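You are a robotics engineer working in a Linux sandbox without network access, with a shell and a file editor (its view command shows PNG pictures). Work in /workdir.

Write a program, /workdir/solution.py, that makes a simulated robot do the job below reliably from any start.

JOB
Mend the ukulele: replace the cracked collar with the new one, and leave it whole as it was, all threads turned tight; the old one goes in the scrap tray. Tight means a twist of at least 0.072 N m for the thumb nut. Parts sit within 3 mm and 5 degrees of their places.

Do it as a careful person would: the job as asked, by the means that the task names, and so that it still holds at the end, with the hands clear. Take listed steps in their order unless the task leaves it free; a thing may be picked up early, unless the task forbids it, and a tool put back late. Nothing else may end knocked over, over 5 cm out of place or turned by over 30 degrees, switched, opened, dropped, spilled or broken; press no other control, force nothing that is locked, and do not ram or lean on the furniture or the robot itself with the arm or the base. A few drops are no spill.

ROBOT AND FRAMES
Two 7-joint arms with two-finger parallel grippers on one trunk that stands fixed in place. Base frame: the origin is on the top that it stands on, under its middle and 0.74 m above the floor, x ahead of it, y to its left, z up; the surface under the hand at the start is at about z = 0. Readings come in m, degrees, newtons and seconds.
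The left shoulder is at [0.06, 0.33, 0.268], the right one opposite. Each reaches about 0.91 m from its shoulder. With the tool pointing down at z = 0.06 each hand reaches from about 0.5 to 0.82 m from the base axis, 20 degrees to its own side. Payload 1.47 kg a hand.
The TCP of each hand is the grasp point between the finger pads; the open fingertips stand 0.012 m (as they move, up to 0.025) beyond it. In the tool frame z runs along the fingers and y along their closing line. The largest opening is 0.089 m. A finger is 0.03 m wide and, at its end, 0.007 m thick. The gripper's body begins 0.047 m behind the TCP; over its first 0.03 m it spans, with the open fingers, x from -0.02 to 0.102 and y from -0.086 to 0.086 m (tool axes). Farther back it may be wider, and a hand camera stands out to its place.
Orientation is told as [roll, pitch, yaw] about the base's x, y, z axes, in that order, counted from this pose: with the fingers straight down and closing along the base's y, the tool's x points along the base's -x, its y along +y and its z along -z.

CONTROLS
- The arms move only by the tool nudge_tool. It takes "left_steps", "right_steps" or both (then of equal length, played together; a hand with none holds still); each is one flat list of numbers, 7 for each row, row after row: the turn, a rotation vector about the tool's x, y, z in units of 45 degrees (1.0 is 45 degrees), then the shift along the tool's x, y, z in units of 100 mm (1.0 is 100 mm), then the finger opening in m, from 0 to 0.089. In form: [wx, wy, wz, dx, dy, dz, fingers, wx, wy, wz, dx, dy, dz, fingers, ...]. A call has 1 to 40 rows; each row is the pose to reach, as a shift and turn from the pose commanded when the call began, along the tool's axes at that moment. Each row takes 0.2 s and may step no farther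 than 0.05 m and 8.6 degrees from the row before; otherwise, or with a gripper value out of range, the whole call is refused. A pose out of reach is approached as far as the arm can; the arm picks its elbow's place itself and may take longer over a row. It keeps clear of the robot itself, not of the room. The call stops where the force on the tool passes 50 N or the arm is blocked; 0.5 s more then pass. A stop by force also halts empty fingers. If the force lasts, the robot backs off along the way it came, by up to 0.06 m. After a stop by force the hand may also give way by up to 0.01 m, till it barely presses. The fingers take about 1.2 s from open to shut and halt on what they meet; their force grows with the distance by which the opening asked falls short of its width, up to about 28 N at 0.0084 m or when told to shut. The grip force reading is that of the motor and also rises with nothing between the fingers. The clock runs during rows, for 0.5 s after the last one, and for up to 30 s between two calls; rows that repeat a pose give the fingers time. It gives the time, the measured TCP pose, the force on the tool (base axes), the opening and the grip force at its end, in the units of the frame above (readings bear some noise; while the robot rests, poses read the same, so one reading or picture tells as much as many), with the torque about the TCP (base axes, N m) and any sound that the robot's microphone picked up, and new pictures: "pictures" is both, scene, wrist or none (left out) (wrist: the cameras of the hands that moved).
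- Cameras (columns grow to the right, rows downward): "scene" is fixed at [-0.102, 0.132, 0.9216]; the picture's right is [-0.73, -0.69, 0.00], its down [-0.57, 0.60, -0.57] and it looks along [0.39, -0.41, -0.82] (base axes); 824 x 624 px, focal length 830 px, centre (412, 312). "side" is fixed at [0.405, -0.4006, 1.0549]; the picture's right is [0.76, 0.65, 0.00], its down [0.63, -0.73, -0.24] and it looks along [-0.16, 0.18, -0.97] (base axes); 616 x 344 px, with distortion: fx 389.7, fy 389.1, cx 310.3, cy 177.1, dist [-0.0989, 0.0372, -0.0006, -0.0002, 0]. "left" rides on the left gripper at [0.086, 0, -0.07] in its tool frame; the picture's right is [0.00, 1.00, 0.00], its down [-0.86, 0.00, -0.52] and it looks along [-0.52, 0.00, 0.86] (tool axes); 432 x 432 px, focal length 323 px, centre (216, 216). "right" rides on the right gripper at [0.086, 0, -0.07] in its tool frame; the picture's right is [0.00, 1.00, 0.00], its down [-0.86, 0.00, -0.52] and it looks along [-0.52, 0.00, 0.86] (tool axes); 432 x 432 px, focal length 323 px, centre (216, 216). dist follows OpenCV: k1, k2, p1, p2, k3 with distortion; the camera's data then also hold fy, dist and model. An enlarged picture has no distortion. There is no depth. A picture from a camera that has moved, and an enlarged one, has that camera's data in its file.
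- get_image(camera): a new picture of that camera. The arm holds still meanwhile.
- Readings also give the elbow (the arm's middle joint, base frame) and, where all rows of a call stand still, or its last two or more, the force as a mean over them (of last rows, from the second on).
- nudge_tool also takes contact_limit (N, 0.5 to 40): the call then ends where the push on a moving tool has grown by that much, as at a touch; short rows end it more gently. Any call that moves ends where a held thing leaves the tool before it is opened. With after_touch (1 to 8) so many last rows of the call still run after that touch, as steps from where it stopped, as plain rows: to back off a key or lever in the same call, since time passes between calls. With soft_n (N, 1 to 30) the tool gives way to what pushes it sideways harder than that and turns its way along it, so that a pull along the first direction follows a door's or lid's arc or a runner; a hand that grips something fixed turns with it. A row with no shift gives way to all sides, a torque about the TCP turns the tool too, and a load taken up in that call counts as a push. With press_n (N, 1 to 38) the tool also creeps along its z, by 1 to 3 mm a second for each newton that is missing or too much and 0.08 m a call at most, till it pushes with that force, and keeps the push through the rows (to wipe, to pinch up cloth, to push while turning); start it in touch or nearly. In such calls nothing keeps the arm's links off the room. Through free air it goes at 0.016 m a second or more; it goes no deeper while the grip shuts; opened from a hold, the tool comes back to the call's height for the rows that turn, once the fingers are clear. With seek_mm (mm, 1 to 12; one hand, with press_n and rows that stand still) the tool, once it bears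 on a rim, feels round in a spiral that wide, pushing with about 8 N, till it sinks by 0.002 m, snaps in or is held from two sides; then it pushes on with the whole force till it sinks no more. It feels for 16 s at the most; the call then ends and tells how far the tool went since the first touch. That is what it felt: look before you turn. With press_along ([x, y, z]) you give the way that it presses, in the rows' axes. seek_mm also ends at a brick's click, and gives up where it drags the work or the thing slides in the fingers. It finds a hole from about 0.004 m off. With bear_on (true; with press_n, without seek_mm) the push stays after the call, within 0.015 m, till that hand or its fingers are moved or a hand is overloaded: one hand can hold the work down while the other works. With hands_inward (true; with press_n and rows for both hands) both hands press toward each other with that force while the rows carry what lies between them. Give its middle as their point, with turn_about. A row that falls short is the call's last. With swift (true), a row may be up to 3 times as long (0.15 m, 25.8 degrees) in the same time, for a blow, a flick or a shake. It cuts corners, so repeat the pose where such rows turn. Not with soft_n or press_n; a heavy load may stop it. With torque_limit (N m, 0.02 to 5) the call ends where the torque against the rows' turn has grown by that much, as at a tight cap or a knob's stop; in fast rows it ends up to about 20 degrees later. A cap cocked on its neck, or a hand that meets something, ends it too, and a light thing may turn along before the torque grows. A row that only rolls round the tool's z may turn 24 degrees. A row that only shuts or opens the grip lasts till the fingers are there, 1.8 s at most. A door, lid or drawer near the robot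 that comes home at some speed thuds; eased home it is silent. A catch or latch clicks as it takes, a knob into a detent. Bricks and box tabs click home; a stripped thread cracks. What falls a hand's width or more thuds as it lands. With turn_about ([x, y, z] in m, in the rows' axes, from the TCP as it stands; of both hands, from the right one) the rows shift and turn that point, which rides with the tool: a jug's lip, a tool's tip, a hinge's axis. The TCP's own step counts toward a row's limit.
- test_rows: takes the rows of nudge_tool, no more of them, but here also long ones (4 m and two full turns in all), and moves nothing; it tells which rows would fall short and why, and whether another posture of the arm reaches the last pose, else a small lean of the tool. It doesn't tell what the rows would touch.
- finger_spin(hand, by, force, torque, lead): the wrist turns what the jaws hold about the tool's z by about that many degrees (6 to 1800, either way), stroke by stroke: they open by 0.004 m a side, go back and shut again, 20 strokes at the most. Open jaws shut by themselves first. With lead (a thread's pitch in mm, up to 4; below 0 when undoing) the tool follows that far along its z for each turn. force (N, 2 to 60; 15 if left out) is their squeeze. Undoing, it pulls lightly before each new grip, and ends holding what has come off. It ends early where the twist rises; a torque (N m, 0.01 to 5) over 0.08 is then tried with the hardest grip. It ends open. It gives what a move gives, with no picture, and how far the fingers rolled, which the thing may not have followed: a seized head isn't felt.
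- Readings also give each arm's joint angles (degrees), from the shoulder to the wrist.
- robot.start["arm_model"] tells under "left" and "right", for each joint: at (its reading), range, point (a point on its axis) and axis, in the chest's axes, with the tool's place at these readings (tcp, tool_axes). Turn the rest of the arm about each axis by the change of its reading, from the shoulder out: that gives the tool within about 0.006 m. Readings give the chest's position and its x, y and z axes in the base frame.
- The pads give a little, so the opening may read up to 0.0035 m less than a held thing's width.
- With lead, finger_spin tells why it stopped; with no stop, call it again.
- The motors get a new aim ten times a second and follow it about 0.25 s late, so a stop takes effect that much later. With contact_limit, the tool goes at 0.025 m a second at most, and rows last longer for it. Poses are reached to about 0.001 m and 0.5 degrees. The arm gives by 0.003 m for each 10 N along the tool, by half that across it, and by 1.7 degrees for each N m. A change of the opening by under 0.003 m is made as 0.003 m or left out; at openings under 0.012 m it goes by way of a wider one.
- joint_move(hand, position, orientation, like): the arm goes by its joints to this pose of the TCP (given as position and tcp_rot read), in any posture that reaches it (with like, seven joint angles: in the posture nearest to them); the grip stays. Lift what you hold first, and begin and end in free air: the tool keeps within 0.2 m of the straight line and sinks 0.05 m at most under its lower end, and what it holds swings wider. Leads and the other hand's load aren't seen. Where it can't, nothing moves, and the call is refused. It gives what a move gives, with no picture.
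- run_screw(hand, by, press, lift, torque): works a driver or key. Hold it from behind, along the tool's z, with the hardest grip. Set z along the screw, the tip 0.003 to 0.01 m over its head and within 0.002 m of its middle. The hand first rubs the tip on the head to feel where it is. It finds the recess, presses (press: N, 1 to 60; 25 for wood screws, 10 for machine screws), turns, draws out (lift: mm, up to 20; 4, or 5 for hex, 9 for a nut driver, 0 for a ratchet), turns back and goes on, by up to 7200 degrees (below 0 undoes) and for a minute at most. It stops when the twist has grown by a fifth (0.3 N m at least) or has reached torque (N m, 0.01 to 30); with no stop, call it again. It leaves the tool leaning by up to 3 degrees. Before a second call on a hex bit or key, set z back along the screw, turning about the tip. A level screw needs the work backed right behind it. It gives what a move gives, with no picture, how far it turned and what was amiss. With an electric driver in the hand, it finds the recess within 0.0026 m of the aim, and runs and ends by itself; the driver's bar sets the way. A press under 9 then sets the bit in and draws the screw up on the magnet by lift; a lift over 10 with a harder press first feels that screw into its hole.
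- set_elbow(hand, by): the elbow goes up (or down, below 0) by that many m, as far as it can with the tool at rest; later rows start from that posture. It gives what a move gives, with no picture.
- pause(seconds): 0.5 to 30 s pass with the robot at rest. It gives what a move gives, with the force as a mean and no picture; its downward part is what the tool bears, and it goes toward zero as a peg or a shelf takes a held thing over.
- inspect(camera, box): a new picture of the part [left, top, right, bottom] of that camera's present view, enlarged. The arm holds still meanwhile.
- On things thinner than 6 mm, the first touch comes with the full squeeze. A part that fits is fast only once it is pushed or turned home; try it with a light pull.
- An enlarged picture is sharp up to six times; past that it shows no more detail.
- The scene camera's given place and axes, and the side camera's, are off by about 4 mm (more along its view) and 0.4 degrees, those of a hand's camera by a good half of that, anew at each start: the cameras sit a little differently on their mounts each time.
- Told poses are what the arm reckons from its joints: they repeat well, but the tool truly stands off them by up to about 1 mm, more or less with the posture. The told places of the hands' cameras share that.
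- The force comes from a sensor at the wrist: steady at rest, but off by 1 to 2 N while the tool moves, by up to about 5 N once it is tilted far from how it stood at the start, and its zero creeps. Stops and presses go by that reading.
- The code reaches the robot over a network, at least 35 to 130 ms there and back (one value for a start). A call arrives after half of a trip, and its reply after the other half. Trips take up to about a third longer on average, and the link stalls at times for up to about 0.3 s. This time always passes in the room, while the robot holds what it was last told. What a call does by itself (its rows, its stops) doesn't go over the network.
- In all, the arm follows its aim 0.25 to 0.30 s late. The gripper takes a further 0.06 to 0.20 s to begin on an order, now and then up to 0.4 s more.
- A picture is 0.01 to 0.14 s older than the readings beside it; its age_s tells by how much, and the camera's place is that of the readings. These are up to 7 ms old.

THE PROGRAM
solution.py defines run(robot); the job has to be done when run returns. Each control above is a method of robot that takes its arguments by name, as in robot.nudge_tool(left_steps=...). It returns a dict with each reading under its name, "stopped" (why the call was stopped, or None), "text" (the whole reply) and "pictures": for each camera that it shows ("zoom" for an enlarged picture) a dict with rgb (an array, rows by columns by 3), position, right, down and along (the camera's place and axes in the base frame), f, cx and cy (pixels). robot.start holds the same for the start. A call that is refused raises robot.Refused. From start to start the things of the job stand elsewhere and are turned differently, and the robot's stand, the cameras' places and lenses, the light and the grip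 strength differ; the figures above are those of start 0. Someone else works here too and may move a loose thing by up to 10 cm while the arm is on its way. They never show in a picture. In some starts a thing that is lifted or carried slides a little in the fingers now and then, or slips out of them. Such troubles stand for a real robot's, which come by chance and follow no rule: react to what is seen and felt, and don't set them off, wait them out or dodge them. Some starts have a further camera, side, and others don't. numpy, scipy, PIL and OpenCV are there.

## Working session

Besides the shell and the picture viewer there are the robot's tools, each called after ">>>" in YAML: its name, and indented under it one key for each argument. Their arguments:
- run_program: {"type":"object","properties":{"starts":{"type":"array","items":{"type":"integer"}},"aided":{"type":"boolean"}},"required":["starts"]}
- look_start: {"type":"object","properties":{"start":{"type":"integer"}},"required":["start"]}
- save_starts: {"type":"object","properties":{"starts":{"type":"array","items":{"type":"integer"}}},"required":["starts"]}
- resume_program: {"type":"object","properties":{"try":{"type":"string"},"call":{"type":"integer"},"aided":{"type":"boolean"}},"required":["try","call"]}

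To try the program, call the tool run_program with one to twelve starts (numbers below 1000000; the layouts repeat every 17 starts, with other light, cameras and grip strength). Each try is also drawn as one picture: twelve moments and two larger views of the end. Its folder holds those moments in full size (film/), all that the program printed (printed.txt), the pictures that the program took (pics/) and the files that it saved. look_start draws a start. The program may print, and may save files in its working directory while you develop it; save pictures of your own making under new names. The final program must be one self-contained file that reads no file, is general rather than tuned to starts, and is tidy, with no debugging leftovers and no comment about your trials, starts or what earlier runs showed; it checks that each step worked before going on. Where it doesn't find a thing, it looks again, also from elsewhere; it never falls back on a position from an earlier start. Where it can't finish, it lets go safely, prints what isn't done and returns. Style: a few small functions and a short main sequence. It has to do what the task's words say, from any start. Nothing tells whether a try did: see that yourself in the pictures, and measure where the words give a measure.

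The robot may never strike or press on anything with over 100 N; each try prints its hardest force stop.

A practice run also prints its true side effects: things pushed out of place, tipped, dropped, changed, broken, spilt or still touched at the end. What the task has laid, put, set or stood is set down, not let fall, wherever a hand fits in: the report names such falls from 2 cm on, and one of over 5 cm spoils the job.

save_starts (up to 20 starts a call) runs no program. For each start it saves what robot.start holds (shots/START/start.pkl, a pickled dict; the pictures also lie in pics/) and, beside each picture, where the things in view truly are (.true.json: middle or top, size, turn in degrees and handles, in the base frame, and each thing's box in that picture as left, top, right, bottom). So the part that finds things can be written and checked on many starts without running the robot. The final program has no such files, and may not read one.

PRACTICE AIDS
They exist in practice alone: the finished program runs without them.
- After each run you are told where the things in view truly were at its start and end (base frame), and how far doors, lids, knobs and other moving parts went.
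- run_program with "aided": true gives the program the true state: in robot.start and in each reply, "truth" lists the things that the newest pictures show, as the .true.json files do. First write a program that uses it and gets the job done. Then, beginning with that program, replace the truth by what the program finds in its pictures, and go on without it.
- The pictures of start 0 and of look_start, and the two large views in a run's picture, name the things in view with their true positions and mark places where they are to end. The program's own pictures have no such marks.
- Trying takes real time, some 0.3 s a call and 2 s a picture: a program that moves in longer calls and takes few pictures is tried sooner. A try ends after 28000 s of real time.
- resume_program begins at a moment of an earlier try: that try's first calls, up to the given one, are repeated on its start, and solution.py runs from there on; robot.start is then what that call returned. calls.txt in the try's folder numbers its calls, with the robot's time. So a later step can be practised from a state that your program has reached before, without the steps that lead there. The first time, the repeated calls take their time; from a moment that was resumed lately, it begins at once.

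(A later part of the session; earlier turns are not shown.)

```bash
cd /workdir && cat build.sh && ./build.sh clean && wc -l solution.py && cat solution.py | sed -n 1,420p
```

```text
#!/bin/bash
cd /workdir; cat src/[a-z]_*.py > clean.py
if [ "$1" = clean ]; then cp clean.py solution.py; else cat clean.py dev.py > solution.py; fi
python3 -m py_compile solution.py && wc -l clean.py
793 clean.py
793 solution.py
"""Mends the ukulele: swaps the cracked collar of one tuning peg for the new one.

The left hand does the work and finds everything with its own camera. Lengths are in m and angles in degrees.
"""
from contextlib import suppress
from itertools import product
from operator import itemgetter
from types import SimpleNamespace

import cv2
import numpy as np
from scipy.ndimage import map_coordinates
from scipy.optimize import least_squares
from scipy.spatial.transform import Rotation

UP = np.array([0.0, 0.0, 1.0])
OVER = np.diag([-1.0, 1.0, -1.0])   # turns a thing upside down
TIP = 0.0255                 # the fingertips stand this far beyond the TCP when they are near shut
OPEN = 0.089
CRUISE = 0.135               # the fingertips travel at this height
PEG_GRID = np.array([[x, y, 0] for x in (-0.021, 0.021) for y in (-0.0255, 0.0255)])   # across, along the neck
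NUT_LEVEL = 0.0735           # about the height of the nuts' middles
TRAY_FLOOR = 0.004
THREAD = 0.0045              # the nut rests this far above its seat before it is turned
SHOULDER = np.array([0.06, 0.33, 0.268])
POSTS = np.array([SHOULDER, [0, 0, 0], SHOULDER * [1, -1, 1]])   # where the arms and the trunk stand
TWIST = 0.115                # N m; tight is 0.072
LEANS = -20, 52              # a toppled part is gripped at one lean and let go at the other; it settles from there
PARKED = dict(position=[0.32, -0.71, 0.35], orientation=[0, 0, 35], like=[-140, 31, 106, 99, -30, 91, 113])
VIEWS = [(0.29, -0.05), (0.29, -0.15), (0.35, 0.06), (0.2, -0.02)]   # where to look down from


class Trouble(Exception):
    """A step did not work."""


def turned(yaw, pitch=0.0):
    return Rotation.from_euler('yz', [pitch, yaw], degrees=True).as_matrix()


def tool(yaw, pitch=0.0):
    """The tool's axes with the fingers down."""
    return turned(yaw, pitch) @ OVER


def heading(axes):
    return bearing(axes[:, 1]) - 90


def bearing(way):
    return np.degrees(np.arctan2(way[1], way[0]))


def wrap(angle, period=360):
    return (angle + period / 2) % period - period / 2


def at_height(point, z):
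    return np.array([point[0], point[1], z])


def apart(a, b):
    """The level distance between points."""
    return np.linalg.norm((np.asarray(a) - b)[..., :2], axis=-1)


def grid(xs, ys, zs):
    return np.array(list(product(xs, ys, zs)))


# ---------------------------------------------------------------- the parts' shapes

def ring(a, b, z, corners=32, power=2.0, phase=0.0):
    """A level loop with the half axes a and b at the height z, all given in mm."""
    angle = (np.arange(corners) + phase) * 2 * np.pi / corners
    c, s = np.cos(angle), np.sin(angle)
    r = (abs(c) ** power + abs(s) ** power) ** (-1 / power)
    return np.column_stack([a * r * c, b * r * s, np.full(corners, z)]) / 1000


def lathe(corners, *profile):
    return [ring(r, r, z, corners) for r, z in profile]


class Part:
    """A part's shape, the ways it can rest, and the pose in which it was last seen.

    The shape is given about the middle, with the bore along z. The first ring is the rim that shows from above and the
    last one the rim that shows from below. A keyed part is alike at both ends.
    """

    def __init__(self, name, colour, rings, bore, keyed=False, threaded=False):
        self.name, self.colour, self.rings, self.bore = name, colour, rings, bore
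        self.keyed, self.threaded = keyed, threaded
        self.body = np.vstack(rings)
        _, self.width, self.height = np.ptp(self.body, axis=0)
        self.upright = [turned(yaw) for yaw in range(0, 180 if keyed else 360 // len(rings[0]), 6)]
        self.toppled = [[turned(yaw, 90) @ turned(roll) for yaw in range(0, 180 if keyed else 360, 6)]
                        for roll in ((0, 90) if keyed else (15,))]
        if not keyed:
            self.toppled.append([axes @ OVER for axes in self.upright])
        self.centre, self.axes, self.seen, self.home = None, np.eye(3), False, None

    def span(self, direction):
        return np.ptp(self.body @ self.axes.T @ direction)

    def stands(self):
        return self.axes[2, 2] > 0.7

    def grips(self):
        """The tool's axes that suit the part as it rests."""
        yaws = heading(self.axes) + np.arange(0, 360, 180 if self.keyed else 15)
        if abs(self.axes[2, 2]) < 0.7:
            yaws = bearing(self.axes[:, 2]) + np.array([0, 180])
        return [tool(yaw, 0 if self.stands() else LEANS[0]) for yaw in yaws]

    def grip_near(self, axes):
        return max(self.grips(), key=lambda grip: np.sum(grip * axes))

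    def grip_cost(self, tips, axes):
        """A grip is best at the middle, and poor at the raised corner of leaning fingers.

        Of a part on its side, the end that faces the camera will be tipped up.
        """
        at_raised_corner = tips[2] < self.centre[2] - 0.001
        wrong_end = not self.keyed and self.axes[:, 2] @ axes[:, 0] < -0.7
        return 30 * apart(tips, self.centre) + 5 * at_raised_corner + 2 * wrong_end


def make_parts():
    nut = lathe(12, (6.15, 4.5), (6.82, 3.4), (6.2, -4.5), (6.82, -3.75)), ring(2.33, 2.33, 0)
    button = [ring(11.5, 6.15, z, power=3.5) for z in (8.5, -8.5)], ring(4.95, 3.46, 0, 4, phase=0.5)
    collar = lathe(36, (7.32, 5), (8.9, 2.86), (8.9, -4.3), (8.39, -5)), ring(3.67, 3.67, 0)
    return (Part('thumb nut', 'yellow', *nut, threaded=True), Part('peg button', 'black', *button, keyed=True),
            Part('cracked collar', 'yellow', *collar), Part('new collar', 'white', *collar))


# ---------------------------------------------------------------- fitting a shape to a picture

def project(pic, points):
    d = points - pic['position']
    flat = np.stack([d @ pic['right'], d @ pic['down']], -1) / (d @ pic['along'])[..., None]
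    return flat * pic['f'] + [pic['cx'], pic['cy']]


def unproject(pic, pixel, z):
    ray = pic['along'] * pic['f'] + pic['right'] * (pixel[0] - pic['cx']) + pic['down'] * (pixel[1] - pic['cy'])
    return pic['position'] + ray * (z - pic['position'][2]) / ray[2]


def scale(pic, point):
    """Pixels for each m at that point."""
    return pic['f'] / ((point - pic['position']) @ pic['along'])


def lookup(image, pixels):
    """The image's values at these pixels; zero outside it."""
    return map_coordinates(image, [pixels[..., 1] - 0.5, pixels[..., 0] - 0.5], order=1)


def edge_tensor(pic, blur):
    """The products xx, xy and yy of the colour gradient."""
    image = cv2.GaussianBlur(np.log(pic['rgb'].astype(np.float32) + 25), (0, 0), blur) * blur / 8
    gx, gy = cv2.Sobel(image, -1, 1, 0), cv2.Sobel(image, -1, 0, 1)
    return [(a * b).mean(-1) for a, b in ((gx, gx), (gx, gy), (gy, gy))]


def outline(pic, part, centre, axes):
    """Points on the part's visible edges, in its own axes, with their pixels and their normals in the picture."""
    corners = project(pic, centre + part.body @ axes.T).astype(np.float32)
    loops = [part.body[cv2.convexHull(corners, returnPoints=False).ravel()]]
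    sight = pic['position'] - centre
    facing = sight @ axes[:, 2] / np.linalg.norm(sight)
    if abs(facing) > 0.3:
        loops += [part.rings[0 if facing > 0 else -1], part.bore + UP * np.sign(facing) * part.height / 2]
    points, ahead = [], []
    for loop in loops:
        loop = np.vstack([loop, loop[:1]])
        length = np.append(0, np.linalg.norm(np.diff(loop, axis=0), axis=1).cumsum())
        at = np.arange(0.0003, length[-1], 0.0006)
        for out, shift in ((points, 0), (ahead, -1e-5)):
            out.extend(np.column_stack([np.interp(at + shift, length, c) for c in loop.T]))
    pixels, further = (project(pic, centre + np.array(p) @ axes.T) for p in (points, ahead))
    normals = (further - pixels)[:, ::-1] * [1, -1]
    return np.array(points), pixels, normals / np.linalg.norm(normals, axis=1, keepdims=True)


def match(pic, part, poses, reach):
    """The best of these poses, each also shifted by up to reach: (score up to 1, centre, axes)."""
    size = scale(pic, poses[0][0])
    xx, xy, yy = edge_tensor(pic, max(1, 0.0003 * size))
    cos2, sin2 = (np.pad(t / (xx + yy + 0.012 ** 2), 1) for t in (xx - yy, 2 * xy))
    steps = np.arange(-reach, reach + 1e-9, 0.0004) * size
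    shifts = np.stack(np.meshgrid(steps, steps), -1).reshape(-1, 1, 2)
    found = []
    for centre, axes in poses:
        _, pixels, n = outline(pic, part, centre, axes)
        u, v = np.clip((pixels + shifts + 1).astype(int), 0, len(cos2) - 1).T
        score = ((n[:, 0] ** 2 - n[:, 1] ** 2) @ cos2[v, u] + 2 * n[:, 0] * n[:, 1] @ sin2[v, u]) / len(n)
        found.append((score.max(), unproject(pic, project(pic, centre) + shifts[score.argmax(), 0], centre[2]), axes))
    return max(found, key=itemgetter(0))


def refine(pic, part, centre, axes, held):
    """Draws the part's outline onto the nearest edges. A held part may tilt, and the pads hide its flanks."""
    tensor, size = edge_tensor(pic, 1.3), scale(pic, centre)
    prior = np.array([5, 5, 5, *[0.3 if held else 500] * 2, 0.3])

    def moved(x):
        return centre + x[:3], Rotation.from_rotvec(x[3:]).as_matrix() @ axes

    def misfit(x):
        c, a = moved(x)
        return np.append(((project(pic, c + points @ a.T) - pixels) * n).sum(1) / size * 1000 - edge, x * prior)

    for reach in (1.0, 0.7, 0.5, 0.35, 0.35):
        points, pixels, n = outline(pic, part, centre, axes)
        steps = np.linspace(-reach, reach, 31)
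        xx, xy, yy = (lookup(t, pixels + steps[:, None, None] * n * size / 1000) for t in tensor)
        strength = xx * n[:, 0] ** 2 + 2 * xy * n[:, 0] * n[:, 1] + yy * n[:, 1] ** 2
        peak = strength.argmax(0)
        good = (peak % 30 > 0) & (strength.max(0) > 0.008 ** 2)
        if held:
            good &= abs(points @ axes.T @ pic['right']) < part.width / 2 - 0.0005
        points, pixels, n, edge = points[good], pixels[good], n[good], steps[peak[good]]
        centre, axes = moved(least_squares(misfit, np.zeros(6), loss='soft_l1', f_scale=0.05, x_scale='jac').x)
    return centre, axes


def fit(pic, part, poses, reach, held=False):
    """Finds the part near one of these poses: (score up to 1, centre, axes)."""
    _, centre, axes = match(pic, part, poses, reach)
    centre, axes = refine(pic, part, centre, axes, held)
    on_table = -(part.body @ axes[2]).min()
    return match(pic, part, [(unproject(pic, project(pic, centre), max(centre[2], on_table)), axes)], 0)


# ---------------------------------------------------------------- finding things by colour

def tint(pic, colour):
    """How strongly each pixel shows that colour, judged against the table's own."""
    r, g, b = np.moveaxis((pic['rgb'].astype(np.float32) + 4) / pic['table'], -1, 0)
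    total = r + g + b
    return {'yellow': (g - b) / total, 'red': (r - g - 2 * np.maximum(g - b, 0)) / total,
            'white': np.log(np.minimum(r, b)), 'black': -np.log(np.maximum(r, b))}[colour]


def blobs(pic, colour, z):
    """How much each pixel looks like the middle of a small part of that colour at the height z."""
    size = scale(pic, UP * z + pic['position'] * [1, 1, 0])
    disc = cv2.getStructuringElement(cv2.MORPH_ELLIPSE, (int(0.028 * size) | 1,) * 2)
    small = cv2.morphologyEx(cv2.GaussianBlur(tint(pic, colour).clip(-0.15), (0, 0), 1), cv2.MORPH_TOPHAT, disc)
    return cv2.GaussianBlur(small, (0, 0), 0.005 * size) - cv2.GaussianBlur(small, (0, 0), 0.012 * size)


def peaks(image, count):
    """The pixels of the highest peaks."""
    v, u = np.nonzero(image == cv2.dilate(image, np.ones((11, 11))))
    return np.column_stack([u, v])[np.argsort(-image[v, u])[:count]] + 0.5


def specks(pic, part):
    """Places that show the part's colour, the likeliest first: the strong ones and those near its last place."""
    image = blobs(pic, part.colour, 0)
    pixels = peaks(image, 60)
    places = np.array([unproject(pic, pixel, part.height / 2) for pixel in pixels])
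    far = 0 if part.centre is None else apart(places, part.centre) / 0.12
    return list(places[np.argsort(-lookup(image, pixels) / (1 + far ** 2))[:14]])


def guess_nuts(pic):
    """The four places in the pegs' pattern that look most like brass nuts."""
    brass = blobs(pic, 'yellow', NUT_LEVEL)
    grids = np.array([unproject(pic, pixel, NUT_LEVEL) + (PEG_GRID - corner) @ turned(yaw).T
                      for pixel in peaks(brass, 12) for corner in PEG_GRID[:2] for yaw in range(0, 360, 3)])
    return grids[np.sqrt(lookup(brass, project(pic, grids)).clip(0)).sum(1).argmax()]


def scrap_tray(pic):
    """The middle of the red tray's floor, if all of the tray is in view."""
    red = (cv2.GaussianBlur(tint(pic, 'red'), (0, 0), 1) > 0.24).astype(np.uint8)
    for contour in cv2.findContours(red, cv2.RETR_EXTERNAL, cv2.CHAIN_APPROX_SIMPLE)[0]:
        middle, sides, _ = cv2.minAreaRect(contour)
        middle = unproject(pic, np.add(middle, 0.5), 0.015)
        if np.allclose(np.sort(sides) / scale(pic, middle), (0.075, 0.1), atol=0.01):
            return at_height(middle, TRAY_FLOOR)


def bare(pic, around=None):
    """The pixels of the bare table, and of the bare surface round that point."""
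    xx, _, yy = edge_tensor(pic, 1.0)
    smooth = cv2.erode((xx + yy < 0.028 ** 2).astype(np.uint8), np.ones((3, 3)))
    areas = cv2.connectedComponents(smooth, connectivity=4)[1]
    keep = [np.bincount(areas[areas > 0]).argmax()]
    if around is not None:
        u, v = project(pic, around + ring(20, 20, 0)).astype(int).clip(0, len(areas) - 1).T
        keep.append(np.bincount(areas[v, u], areas[v, u] > 0).argmax())
    return (np.isin(areas, keep) & (areas > 0)).astype(np.uint8)


def free_spots(pic, pegs):
    """Roomy places on the table, the best first: near the pegs, but not right beside them or the robot."""
    spots = grid(np.arange(0.14, 0.42, 0.01), np.arange(-0.24, 0.13, 0.01), [0])
    free, pixels, size = np.pad(bare(pic), 1), project(pic, spots) + 1, scale(pic, spots[0])
    room = lookup(cv2.distanceTransform(free, cv2.DIST_L2, 5), pixels) / size
    openness = lookup(cv2.GaussianBlur(np.float32(free), (0, 0), 0.06 * size), pixels)
    to_pegs, to_posts = apart(spots[:, None], pegs), apart(spots[:, None], POSTS)
    merit = (room.clip(0, 0.05) + 0.05 * openness - 0.1 * to_pegs[:, 0]
             + 0.3 * to_pegs.min(1).clip(0, 0.095) + 0.4 * to_posts.min(1).clip(0, 0.22))
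    order = [k for k in np.argsort(-merit) if room[k] > 0.035 and to_posts[k, 0] > 0.33]
    return spots[order] if order else None


# ---------------------------------------------------------------- the hand

def posture(tips, axes):
    """Roughly the joint angles for this pose with the elbow up, where it stays clear of the room."""
    swing, stretch = -bearing(tips - SHOULDER), apart(tips, SHOULDER) - 0.45
    return [swing, 190 * stretch, 0, 126 - 210 * stretch, 0, 54, wrap(heading(axes) + swing - 180)]


class Hand:
    """The left hand. It is moved by the place of its fingertips and the tool's axes, both in the base frame."""

    def __init__(self, robot):
        self.robot, self.opening, self.load = robot, OPEN, None
        self.read(robot.start)
        self.first = robot.start['pictures']['left'], self.tips, self.axes
        self.camera_error, self.overview, self.blocked = np.zeros(3), None, []

    def read(self, reply):
        """Takes in the readings, and tells why the call was stopped, if it was. A held part goes along."""
        axes = Rotation.from_euler('xyz', reply['left_tcp_rot'], degrees=True).as_matrix() @ tool(0)
        tips = reply['left_position'] + TIP * axes[:, 2]
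        if self.load:
            turn = axes @ self.axes.T
            self.load.centre, self.load.axes = tips + turn @ (self.load.centre - self.tips), turn @ self.load.axes
        self.aim = self.tips, self.axes = tips, axes
        self.gap = reply['left_finger_gap']
        if self.load and self.gap < self.load.width / 2:
            lost, self.load = self.load, None
            lost.seen = False
            self.move(opening=0.035)
            raise Trouble(f'the {lost.name} slipped out')
        return reply.get('stopped')

    def arrive(self, reply, tips, axes):
        stopped = self.read(reply)
        if stopped or np.linalg.norm(tips - self.tips) > 0.004:
            raise Trouble(stopped or 'the hand fell short')
        self.aim = tips, axes

    def rows(self, tips, axes, step):
        """Rows that lead straight to that pose and rest there."""
        (start, before), rows = self.aim, []
        shift, turn = before.T @ (tips - start), Rotation.from_matrix(before.T @ axes).as_rotvec(degrees=True)
        count = min(int(max(np.linalg.norm(shift) / step, np.linalg.norm(turn) / 8.5)) + 1, 39)
        for t in np.append(np.arange(1, count + 1) / count, 1):
            swing = TIP * (Rotation.from_rotvec(turn * t, degrees=True).apply(UP) - UP)
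            rows += [*turn * t / 45, *(shift * t - swing) * 10, self.opening]
        return rows

    def reaches(self, tips, axes):
        text = self.robot.test_rows(left_steps=self.rows(tips, axes, 0.04))['text']
        return 'fall short' not in text or 'another posture' in text

    def move(self, tips=None, axes=None, opening=None, step=0.04, **feel):
        """Goes there in a straight line. With a limit or a press in feel it may end early; it tells if it did."""
        tips, axes = self.aim[0] if tips is None else tips, self.aim[1] if axes is None else axes
        self.opening = self.opening if opening is None else opening
        reply = self.robot.nudge_tool(left_steps=self.rows(tips, axes, step), **feel)
        if not feel:
            return self.arrive(reply, tips, axes)
        stopped = self.read(reply)
        if 'press_n' not in feel:
            self.aim = at_height(tips, self.tips[2]) if stopped else tips, axes
        return stopped

    def travel(self, tips, axes, opening=None):
        """Goes there by the joints, high over everything on the table."""
        over = at_height(tips, max(tips[2], CRUISE))
        self.rise(CRUISE)
        try:
            reply = self.robot.joint_move(
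                hand='left', position=list(over - TIP * axes[:, 2]), like=posture(tips, axes),
                orientation=list(Rotation.from_matrix(axes @ tool(0).T).as_euler('xyz', degrees=True)))
        except self.robot.Refused:
            self.blocked.append((tips, axes))
            self.move(self.tips + (over - self.tips) / 4)   # a way may be found from here
            raise Trouble('the hand cannot get there') from None
        self.arrive(reply, over, axes)
        self.move(tips, axes, opening)

    def sink(self, tips, axes):
        """Lowers the open fingers gently; a pose that they cannot get down to is not tried again."""
        self.move(tips, axes, step=0.005, contact_limit=5)
        if self.tips[2] > tips[2] + 0.002:
            self.blocked.append((tips, axes))
            raise Trouble('something is in the way of the fingers')

    def release(self):
        self.load = None
        self.move(opening=self.gap + 0.012)

    def rise(self, z):
        if self.aim[0][2] < z:
            self.move(at_height(self.aim[0], z))

    def withdraw(self):
        tips, axes = self.aim
        self.move(at_height(tips, max(tips[2], CRUISE)), tool(heading(axes)))

    def look_down(self):
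        pic = self.robot.get_image(camera='left')['pictures']['left']
        self.overview = dict(pic, position=pic['position'] - self.axes @ self.camera_error,
                             table=np.median(pic['rgb'], axis=(0, 1)).astype(np.float32) + 4)
        return self.overview

    def look_at(self, point, half=0.024):
        """An enlarged picture from the hand's camera that reaches this far round the point."""
```

```bash
cd /workdir && sed -n 421,800p solution.py
```

```text
        pic, tips, axes = self.first
        point = tips + axes @ self.axes.T @ (point - self.tips) + axes @ self.camera_error
        middle = len(pic['rgb']) / 2
        half = np.clip(half * scale(pic, point), middle / 6, middle)
        u, v = project(pic, point).clip(half, 2 * middle - half)
        box = [int(u - half), int(v - half), int(u + half), int(v + half)]
        pic = self.robot.inspect(camera='left', box=box)['pictures']['zoom']
        return dict(pic, position=pic['position'] - self.axes @ self.camera_error, table=self.overview['table'])


# ---------------------------------------------------------------- looking

def look_for(hand, what, finder):
    """Looks straight down from one place after another till the finder makes something of the picture."""
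    for view in VIEWS:
        if hand.reaches(at_height(view, 0.31), tool(0, 31)):
            hand.travel(at_height(view, 0.31), tool(0, 31), None if hand.load else OPEN)
            found = finder(hand.look_down())
            if found is not None:
                return found
    raise Trouble(f'I cannot find {what}')


def sight(hand, part, near=None, depths=(-0.003, 0, 0.003), least=0.55, pic=None, loose=False):
    """Looks closely at where the part should be. Tells whether it is there, and if so notes its pose."""
    near = part.centre if near is None else near
    pic = pic or hand.look_at(near)
    places = [unproject(pic, project(pic, near), near[2] + depth) for depth in depths]
    score, centre, axes = fit(pic, part, list(product(places, part.upright)), 0.008, held=hand.load is part)
    if loose and score < 0.85:
        other = max((fit(pic, part, list(product(places, rests)), 0.008) for rests in part.toppled), key=itemgetter(0))
        if other[0] > score + (0 if part.threaded else 0.08):
            score, centre, axes = other
    inside = project(pic, centre + 0.75 * part.body @ axes.T)
    yellow = np.percentile(lookup(tint(pic, 'yellow'), inside), 70) > 0.1
    part.seen = score > least and yellow == (part.colour == 'yellow')
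    if part.threaded and axes[:, 2] @ part.axes[:, 2] < -0.5:   # the nut's ends look too alike to go by the picture
        axes = axes @ OVER
    if part.seen:
        part.centre, part.axes = centre, axes
    return part.seen


def on_peg(peg, point):
    return apart(point, peg.top) < 0.005


def confirm(hand, part):
    """Looks again from a little aside: a likeness of another size, at another height, then seems to move."""
    first, (tips, _) = part.centre, hand.aim
    hand.move(tips + [0, 0.04, 0])
    same = sight(hand, part, loose=True) and apart(first, part.centre) < 0.003
    hand.move(tips)
    return same


def search(hand, peg, part):
    """Finds a loose part: where it was last, or else at any speck of its colour."""
    def finder(pic):
        for place in [last] * bool(part.seen) + specks(pic, part):
            depths = part.height / 2 - place[2] + np.array([0, 0.02, 0.042, 0.07])
            if (sight(hand, part, place, depths, least=0.66, loose=True)
                    and apart(peg.all[1:], part.centre).min() > 0.012 and confirm(hand, part)):
                return part.centre
        part.centre, part.seen = last, False

    last = part.centre
    look_for(hand, f'the {part.name}', finder)


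def fit_nuts(hand, nut, guesses):
    """The middles of the four nuts and the picture that they are in; None if they are not there."""
    pic = hand.look_at(guesses.mean(0), 0.055)
    found = [nut.centre for guess in guesses if sight(hand, nut, guess, least=0.45, pic=pic)]
    return (np.array(found), pic) if len(found) == 4 else None


def grid_yaw(nuts):
    """The direction across the headstock."""
    return np.angle((nuts @ [1, 1j, 0]) @ (PEG_GRID @ [1, -1j, 0]), deg=True)


def find_peg(hand, nut):
    """Finds the peg whose collar is yellowed and cracked, and the way to turn the hand for it."""
    nuts, _ = look_for(hand, 'the pegs', lambda pic: fit_nuts(hand, nut, guess_nuts(pic)))
    for yaw in sorted(grid_yaw(nuts) + np.arange(4) * 90, key=lambda yaw: abs(wrap(yaw))):
        over = nuts.mean(0) + 0.04 * UP
        if not hand.reaches(over, tool(yaw)):
            continue
        hand.travel(over, tool(yaw))
        nuts, pic = fit_nuts(hand, nut, nuts) or (nuts, None)
        if pic:
            near_side = ring(8.5, 8.5, -25)[np.r_[-8:9]] @ tool(yaw).T * [1, 1, -1]
            yellow = lookup(tint(pic, 'yellow'), project(pic, nuts[:, None] + near_side)).mean(1)
            if np.diff(np.sort(yellow))[-1] > 0.06:
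                k = yellow.argmax()
                outward = grid_yaw(nuts) + (180 if PEG_GRID[k, 0] > 0 else 0)
                for yaw in outward, outward + 180:
                    if hand.reaches(nuts[k], tool(yaw)):
                        return SimpleNamespace(top=nuts[k] + UP * nut.height / 2, all=np.roll(nuts, -k, 0), yaw=yaw)
    raise Trouble('I cannot make out a cracked collar within reach')


def measure_peg(hand, peg, nut):
    """Looks at the peg's nut from several sides and touches it. That places the peg and sets the camera right."""
    over, slopes, seen = peg.top + 0.016 * UP, [], []
    for yaw in peg.yaw + np.array([90, 180, 270, 0]):
        if hand.reaches(over, tool(yaw)):
            hand.travel(over, tool(yaw), 0.04)
            if sight(hand, nut, peg.top - UP * nut.height / 2):
                slopes.append(np.hstack([np.eye(3)[:, :2], hand.axes]))
                seen.append(nut.centre + UP * nut.height / 2)
    if len(seen) < 2:
        raise Trouble('I cannot see the thumb nut from two sides')
    hand.move(at_height(np.mean(seen, axis=0), over[2]), opening=0)
    if not hand.move(hand.aim[0] - 0.025 * UP, step=0.001, contact_limit=2):
        raise Trouble('I cannot feel the thumb nut')
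    z = hand.tips[2] + 0.001   # shut fingers are that much shorter
    x = np.linalg.lstsq(np.vstack(slopes), np.ravel(seen - UP * z), rcond=None)[0]
    peg.top, hand.camera_error = at_height(x, z), hand.camera_error + x[2:]
    peg.clear = peg.top[2] + 0.022
    hand.rise(peg.clear)


def roomiest(hand, peg, poses, around=None, cost=lambda tips, axes: 0):
    """Of these poses, the one within reach that leaves the fingers and the gripper's body the most room."""
    fingers = grid(np.linspace(-0.017, 0.017, 7), (-0.027, -0.02, 0.02, 0.027), [0])
    body = grid(np.linspace(-0.04, 0.11, 11), np.linspace(-0.09, 0.09, 13), np.linspace(-0.07, -0.31, 13))
    free = bare(hand.overview, around)

    def merit(pose):
        tips, axes = pose
        shares = [lookup(free, project(hand.overview, tips + patch @ axes.T * [1, 1, 0])).mean()
                  for patch in (fingers, body)]
        bulk = (tips + body @ axes.T)[:, None]
        crowded = np.count_nonzero([np.linalg.norm(bulk - peg.all, axis=2).min() < 0.016,
                                    apart(bulk, POSTS).min() < 0.07])
        blocked = sum(apart(tips, t) < 0.006 and axes[:, 1] @ a[:, 1] > 0.9 for t, a in hand.blocked)
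        twisted = abs(wrap(heading(axes) - peg.yaw)) / 1000 + 0.5 * (abs(posture(*pose)[6]) > 155)
        return 4 * shares[0] + shares[1] - 5 * (crowded + blocked) - twisted - cost(*pose)

    for pose in sorted(poses, key=merit, reverse=True)[:40]:
        if hand.reaches(*pose):
            return pose
    raise Trouble('the hand cannot reach there')


def askew(hand, peg, button):
    """Whether the button under the nut is turned from its place."""
    poses = [(button.home, turned(peg.yaw + turn)) for turn in range(-20, 21, 2)]
    for side in tool(peg.yaw + 90), tool(peg.yaw - 90):   # from here both of its ends show
        if hand.reaches(at_height(peg.top, CRUISE), side):
            hand.travel(at_height(peg.top, CRUISE), side)
            score, _, axes = fit(hand.look_at(button.home), button, poses, 0.002)
            if score > 0.4:
                return abs(wrap(heading(axes) - peg.yaw)) > 4.5
    raise Trouble('I cannot see the peg button')


# ---------------------------------------------------------------- handling

def spin(hand, peg, nut, by, **more):
    """Turns the nut on its stud with the fingertips well above the button; tells why the turning stopped."""
    sight(hand, nut)
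    z = max(nut.centre[2] + 0.0025, nut.home[2] + 0.0045) - nut.height / 2
    hand.move(at_height(peg.top, z), tool(heading(hand.aim[1])), 0.026, step=0.005)
    return hand.read(hand.robot.finger_spin(hand='left', by=by, lead=float(np.copysign(0.7, by)), **more)) or ''


def unscrew(hand, peg, nut):
    """Ends with the loose nut between the fingers."""
    for _ in range(6):
        if 'come off' in spin(hand, peg, nut, -720, force=30):
            hand.opening, nut.centre = 0, hand.tips + 0.002 * UP
            return
    raise Trouble('the thumb nut does not come off')


def approach(hand, peg, part):
    """Brings the open fingers just over the part, looking on the way down; gives the pose in which to grip it."""
    for _ in range(3):
        loose, tips, axes = not on_peg(peg, part.centre), part.centre, part.grip_near(tool(peg.yaw))
        if loose:
            poses = [(part.centre + shift * grip[:, 0], grip) for shift in (0, -0.01, 0.01) for grip in part.grips()]
            tips, axes = roomiest(hand, peg, poses, part.centre, part.grip_cost)
        beside = tips - part.centre
        hand.travel(at_height(tips, peg.clear), axes, part.span(axes[:, 1]) + 0.018)
        if sight(hand, part, loose=loose):
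            hand.sink(part.centre + beside + 0.018 * UP, axes)
            sight(hand, part, loose=loose)
        if not part.seen:
            raise Trouble(f'the {part.name} is no longer there')
        grip = part.grip_near(axes)
        if Rotation.from_matrix(grip @ axes.T).magnitude() < np.radians(15):
            foot = part.centre[2] - part.span(UP) / 2
            return at_height(part.centre + beside, foot + (0.0025 if part.stands() else 0.006)), grip
    raise Trouble(f'I cannot make out how the {part.name} lies')


def pick(hand, peg, part):
    """Finds the part, grips it as it rests and lifts it clear of the pegs."""
    if not (part.seen and on_peg(peg, part.centre)):
        search(hand, peg, part)
    tips, axes = approach(hand, peg, part)
    if part.threaded and on_peg(peg, part.centre):
        unscrew(hand, peg, part)
    else:
        hand.sink(tips, axes)
        hand.move(opening=0)
    if abs(hand.gap - part.span(axes[:, 1])) > 0.0035:
        hand.blocked.append((tips, axes))
        hand.move(opening=0.035)
        raise Trouble(f'the fingers missed the {part.name}')
    hand.load = part
    hand.move(at_height(hand.aim[0], peg.clear), step=0.01)


def tip_up(hand, peg, part):
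    """Tips the held part towards upright and sets it down so on the table."""
    def stray(tips, axes):   # the wrist is to stay over the open ground round the pegs
        return 25 * max(0, apart(tips - 0.27 * axes[:, 2], peg.all.mean(0)) - 0.14)

    spots = free_spots(hand.overview, peg.all)
    if spots is None:
        raise Trouble('there is no room on the table')
    poses = [(spot + 0.012 * UP, tool(bearing(spot - SHOULDER) + turn, LEANS[1]))   # wrist away from the shoulder
             for spot in spots[::3] for turn in range(-100, 101, 20)]
    tips, axes = roomiest(hand, peg, poses, cost=stray)
    hand.travel(at_height(tips, CRUISE), tool(heading(axes)))
    hand.move(axes=axes)
    hand.sink(tips + 0.012 * UP, axes)
    hand.move(tips - 0.005 * UP, step=0.003, contact_limit=3)
    hand.release()
    hand.rise(0.055)
    hand.withdraw()


def take(hand, peg, part):
    """Gets the part into the hand, upright."""
    for _ in range(4):
        if not hand.load:
            pick(hand, peg, part)
        if part.axes[:, 2] @ hand.axes[:, 2] < -0.9:
            return
        tip_up(hand, peg, part)
    raise Trouble(f'the {part.name} does not stand up')


def put(hand, peg, part, goal, yaw):
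    """Lines the held part up over the goal, lowers it till it bears, lets go and checks that it is there."""
    over = peg.top[2] if on_peg(peg, goal) else goal[2] + 0.012
    hand.travel(at_height(goal, over + 0.015), tool(yaw))
    sight(hand, part)
    turn = turned(wrap(yaw - heading(part.axes), 180) * part.keyed + heading(part.axes)) @ part.axes.T
    tips = goal - turn @ (part.centre - hand.tips)
    hand.move(tips + UP * (over + 0.004 + part.height / 2 - goal[2]), turn @ hand.axes)
    hand.move(tips - 0.003 * UP, step=0.002, contact_limit=3)
    if on_peg(peg, goal) and part.centre[2] > goal[2] + 0.0025:
        hand.move(press_n=8, seek_mm=3)
    if part.centre[2] > goal[2] + 0.0025:
        raise Trouble(f'the {part.name} does not go down')
    if part.threaded and on_peg(peg, goal) and part.centre[2] < goal[2] - 0.002:
        part.axes = part.axes @ OVER
        raise Trouble(f'the {part.name} does not catch its thread, so it is upside down')
    hand.release()
    hand.move(hand.aim[0] + 0.02 * UP, step=0.01)
    if not sight(hand, part) or np.linalg.norm(part.centre - goal) > (0.0025 if on_peg(peg, goal) else 0.01):
        raise Trouble(f'the {part.name} did not stay where it was put')
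    hand.rise(peg.clear)


# ---------------------------------------------------------------- the steps

def set_down(hand, peg, part, spot):
    """Takes the part and stands it on that spot."""
    _, axes = roomiest(hand, peg, [(spot, tool(yaw)) for yaw in range(0, 360, 15)], spot)
    take(hand, peg, part)
    put(hand, peg, part, spot + UP * part.height / 2, heading(axes))


def lay_aside(hand, peg, part):
    set_down(hand, peg, part, look_for(hand, 'room on the table', lambda pic: free_spots(pic, peg.all))[0])


def scrap(hand, peg, part):
    set_down(hand, peg, part, look_for(hand, 'the scrap tray', scrap_tray))


def scrapped(hand, part):
    """Whether the part lies in the scrap tray."""
    tray = look_for(hand, 'the scrap tray', scrap_tray)
    return sight(hand, part, loose=True) and apart(tray, part.centre) < 0.022


def put_on(hand, peg, part):
    take(hand, peg, part)
    put(hand, peg, part, part.home + UP * THREAD * part.threaded, peg.yaw)


def tighten(hand, peg, nut):
    """Runs the nut down a turn at a time till it bears the twist, and checks that it is seated."""
    over = peg.top + 0.012 * UP, tool(peg.yaw)
    hand.travel(*over, 0.03)
    for twist in [TWIST] * 8 + [0.8 * TWIST] * 2:   # a weak grip gets the lesser one, which is tight still
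        if 'torque asked for' in spin(hand, peg, nut, 360, force=20, torque=twist):
            break
    else:
        raise Trouble('the thumb nut does not get tight')
    hand.travel(*over)
    if not sight(hand, nut) or nut.centre[2] > nut.home[2] + 0.0015:
        raise Trouble('the thumb nut is not down on the button')


def persist(step, hand, *things):
    """Does a step; after a mishap the hand rises and the step starts afresh."""
    for attempt in range(10):
        try:
            if attempt:
                hand.withdraw()
            return step(hand, *things)
        except Trouble as trouble:
            print(f'{step.__name__}: {trouble}')
    raise Trouble('I give up')


def survey(hand, *stack):
    """Finds the peg and notes the places of the parts on it, given from the top down."""
    peg = find_peg(hand, stack[0])
    measure_peg(hand, peg, stack[0])
    level = peg.top
    for part in stack:
        part.centre = part.home = level - UP * part.height / 2
        part.axes, part.seen, level = turned(peg.yaw), True, level - UP * part.height
    return peg


def let_go(hand, peg):
    """Sets down what the hand still holds, on the table if it can, and withdraws."""
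    with suppress(Trouble):
        if hand.load:
            lay_aside(hand, peg, hand.load)
    with suppress(Trouble):
        if hand.load:
            hand.move(at_height(hand.aim[0], 0), step=0.004, contact_limit=3)
            hand.release()
    with suppress(Trouble):
        hand.rise(0.2)


def run(robot):
    hand, peg = Hand(robot), None
    nut, button, old, new = make_parts()
    rebuild = [(put_on, button), (put_on, nut), (tighten, nut)]
    steps = [(lay_aside, nut), (lay_aside, button), (scrap, old), (put_on, new), *rebuild]
    try:
        robot.joint_move(hand='right', **PARKED)
        peg = persist(survey, hand, nut, button, old)
        new.home = old.home
        for _ in range(3):   # further rounds mend what the checks find amiss
            while steps:
                persist(steps[0][0], hand, peg, steps[0][1])
                del steps[0]
            if persist(askew, hand, peg, button):
                steps += [(lay_aside, nut), *rebuild]
            if not persist(scrapped, hand, old):
                steps += [(scrap, old)]
            if not steps:
                break
    except (Trouble, robot.Refused) as trouble:
        print(trouble)
    for step, part in steps:
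        print(f'not done: {step.__name__}, {part.name}')
    let_go(hand, peg)
```

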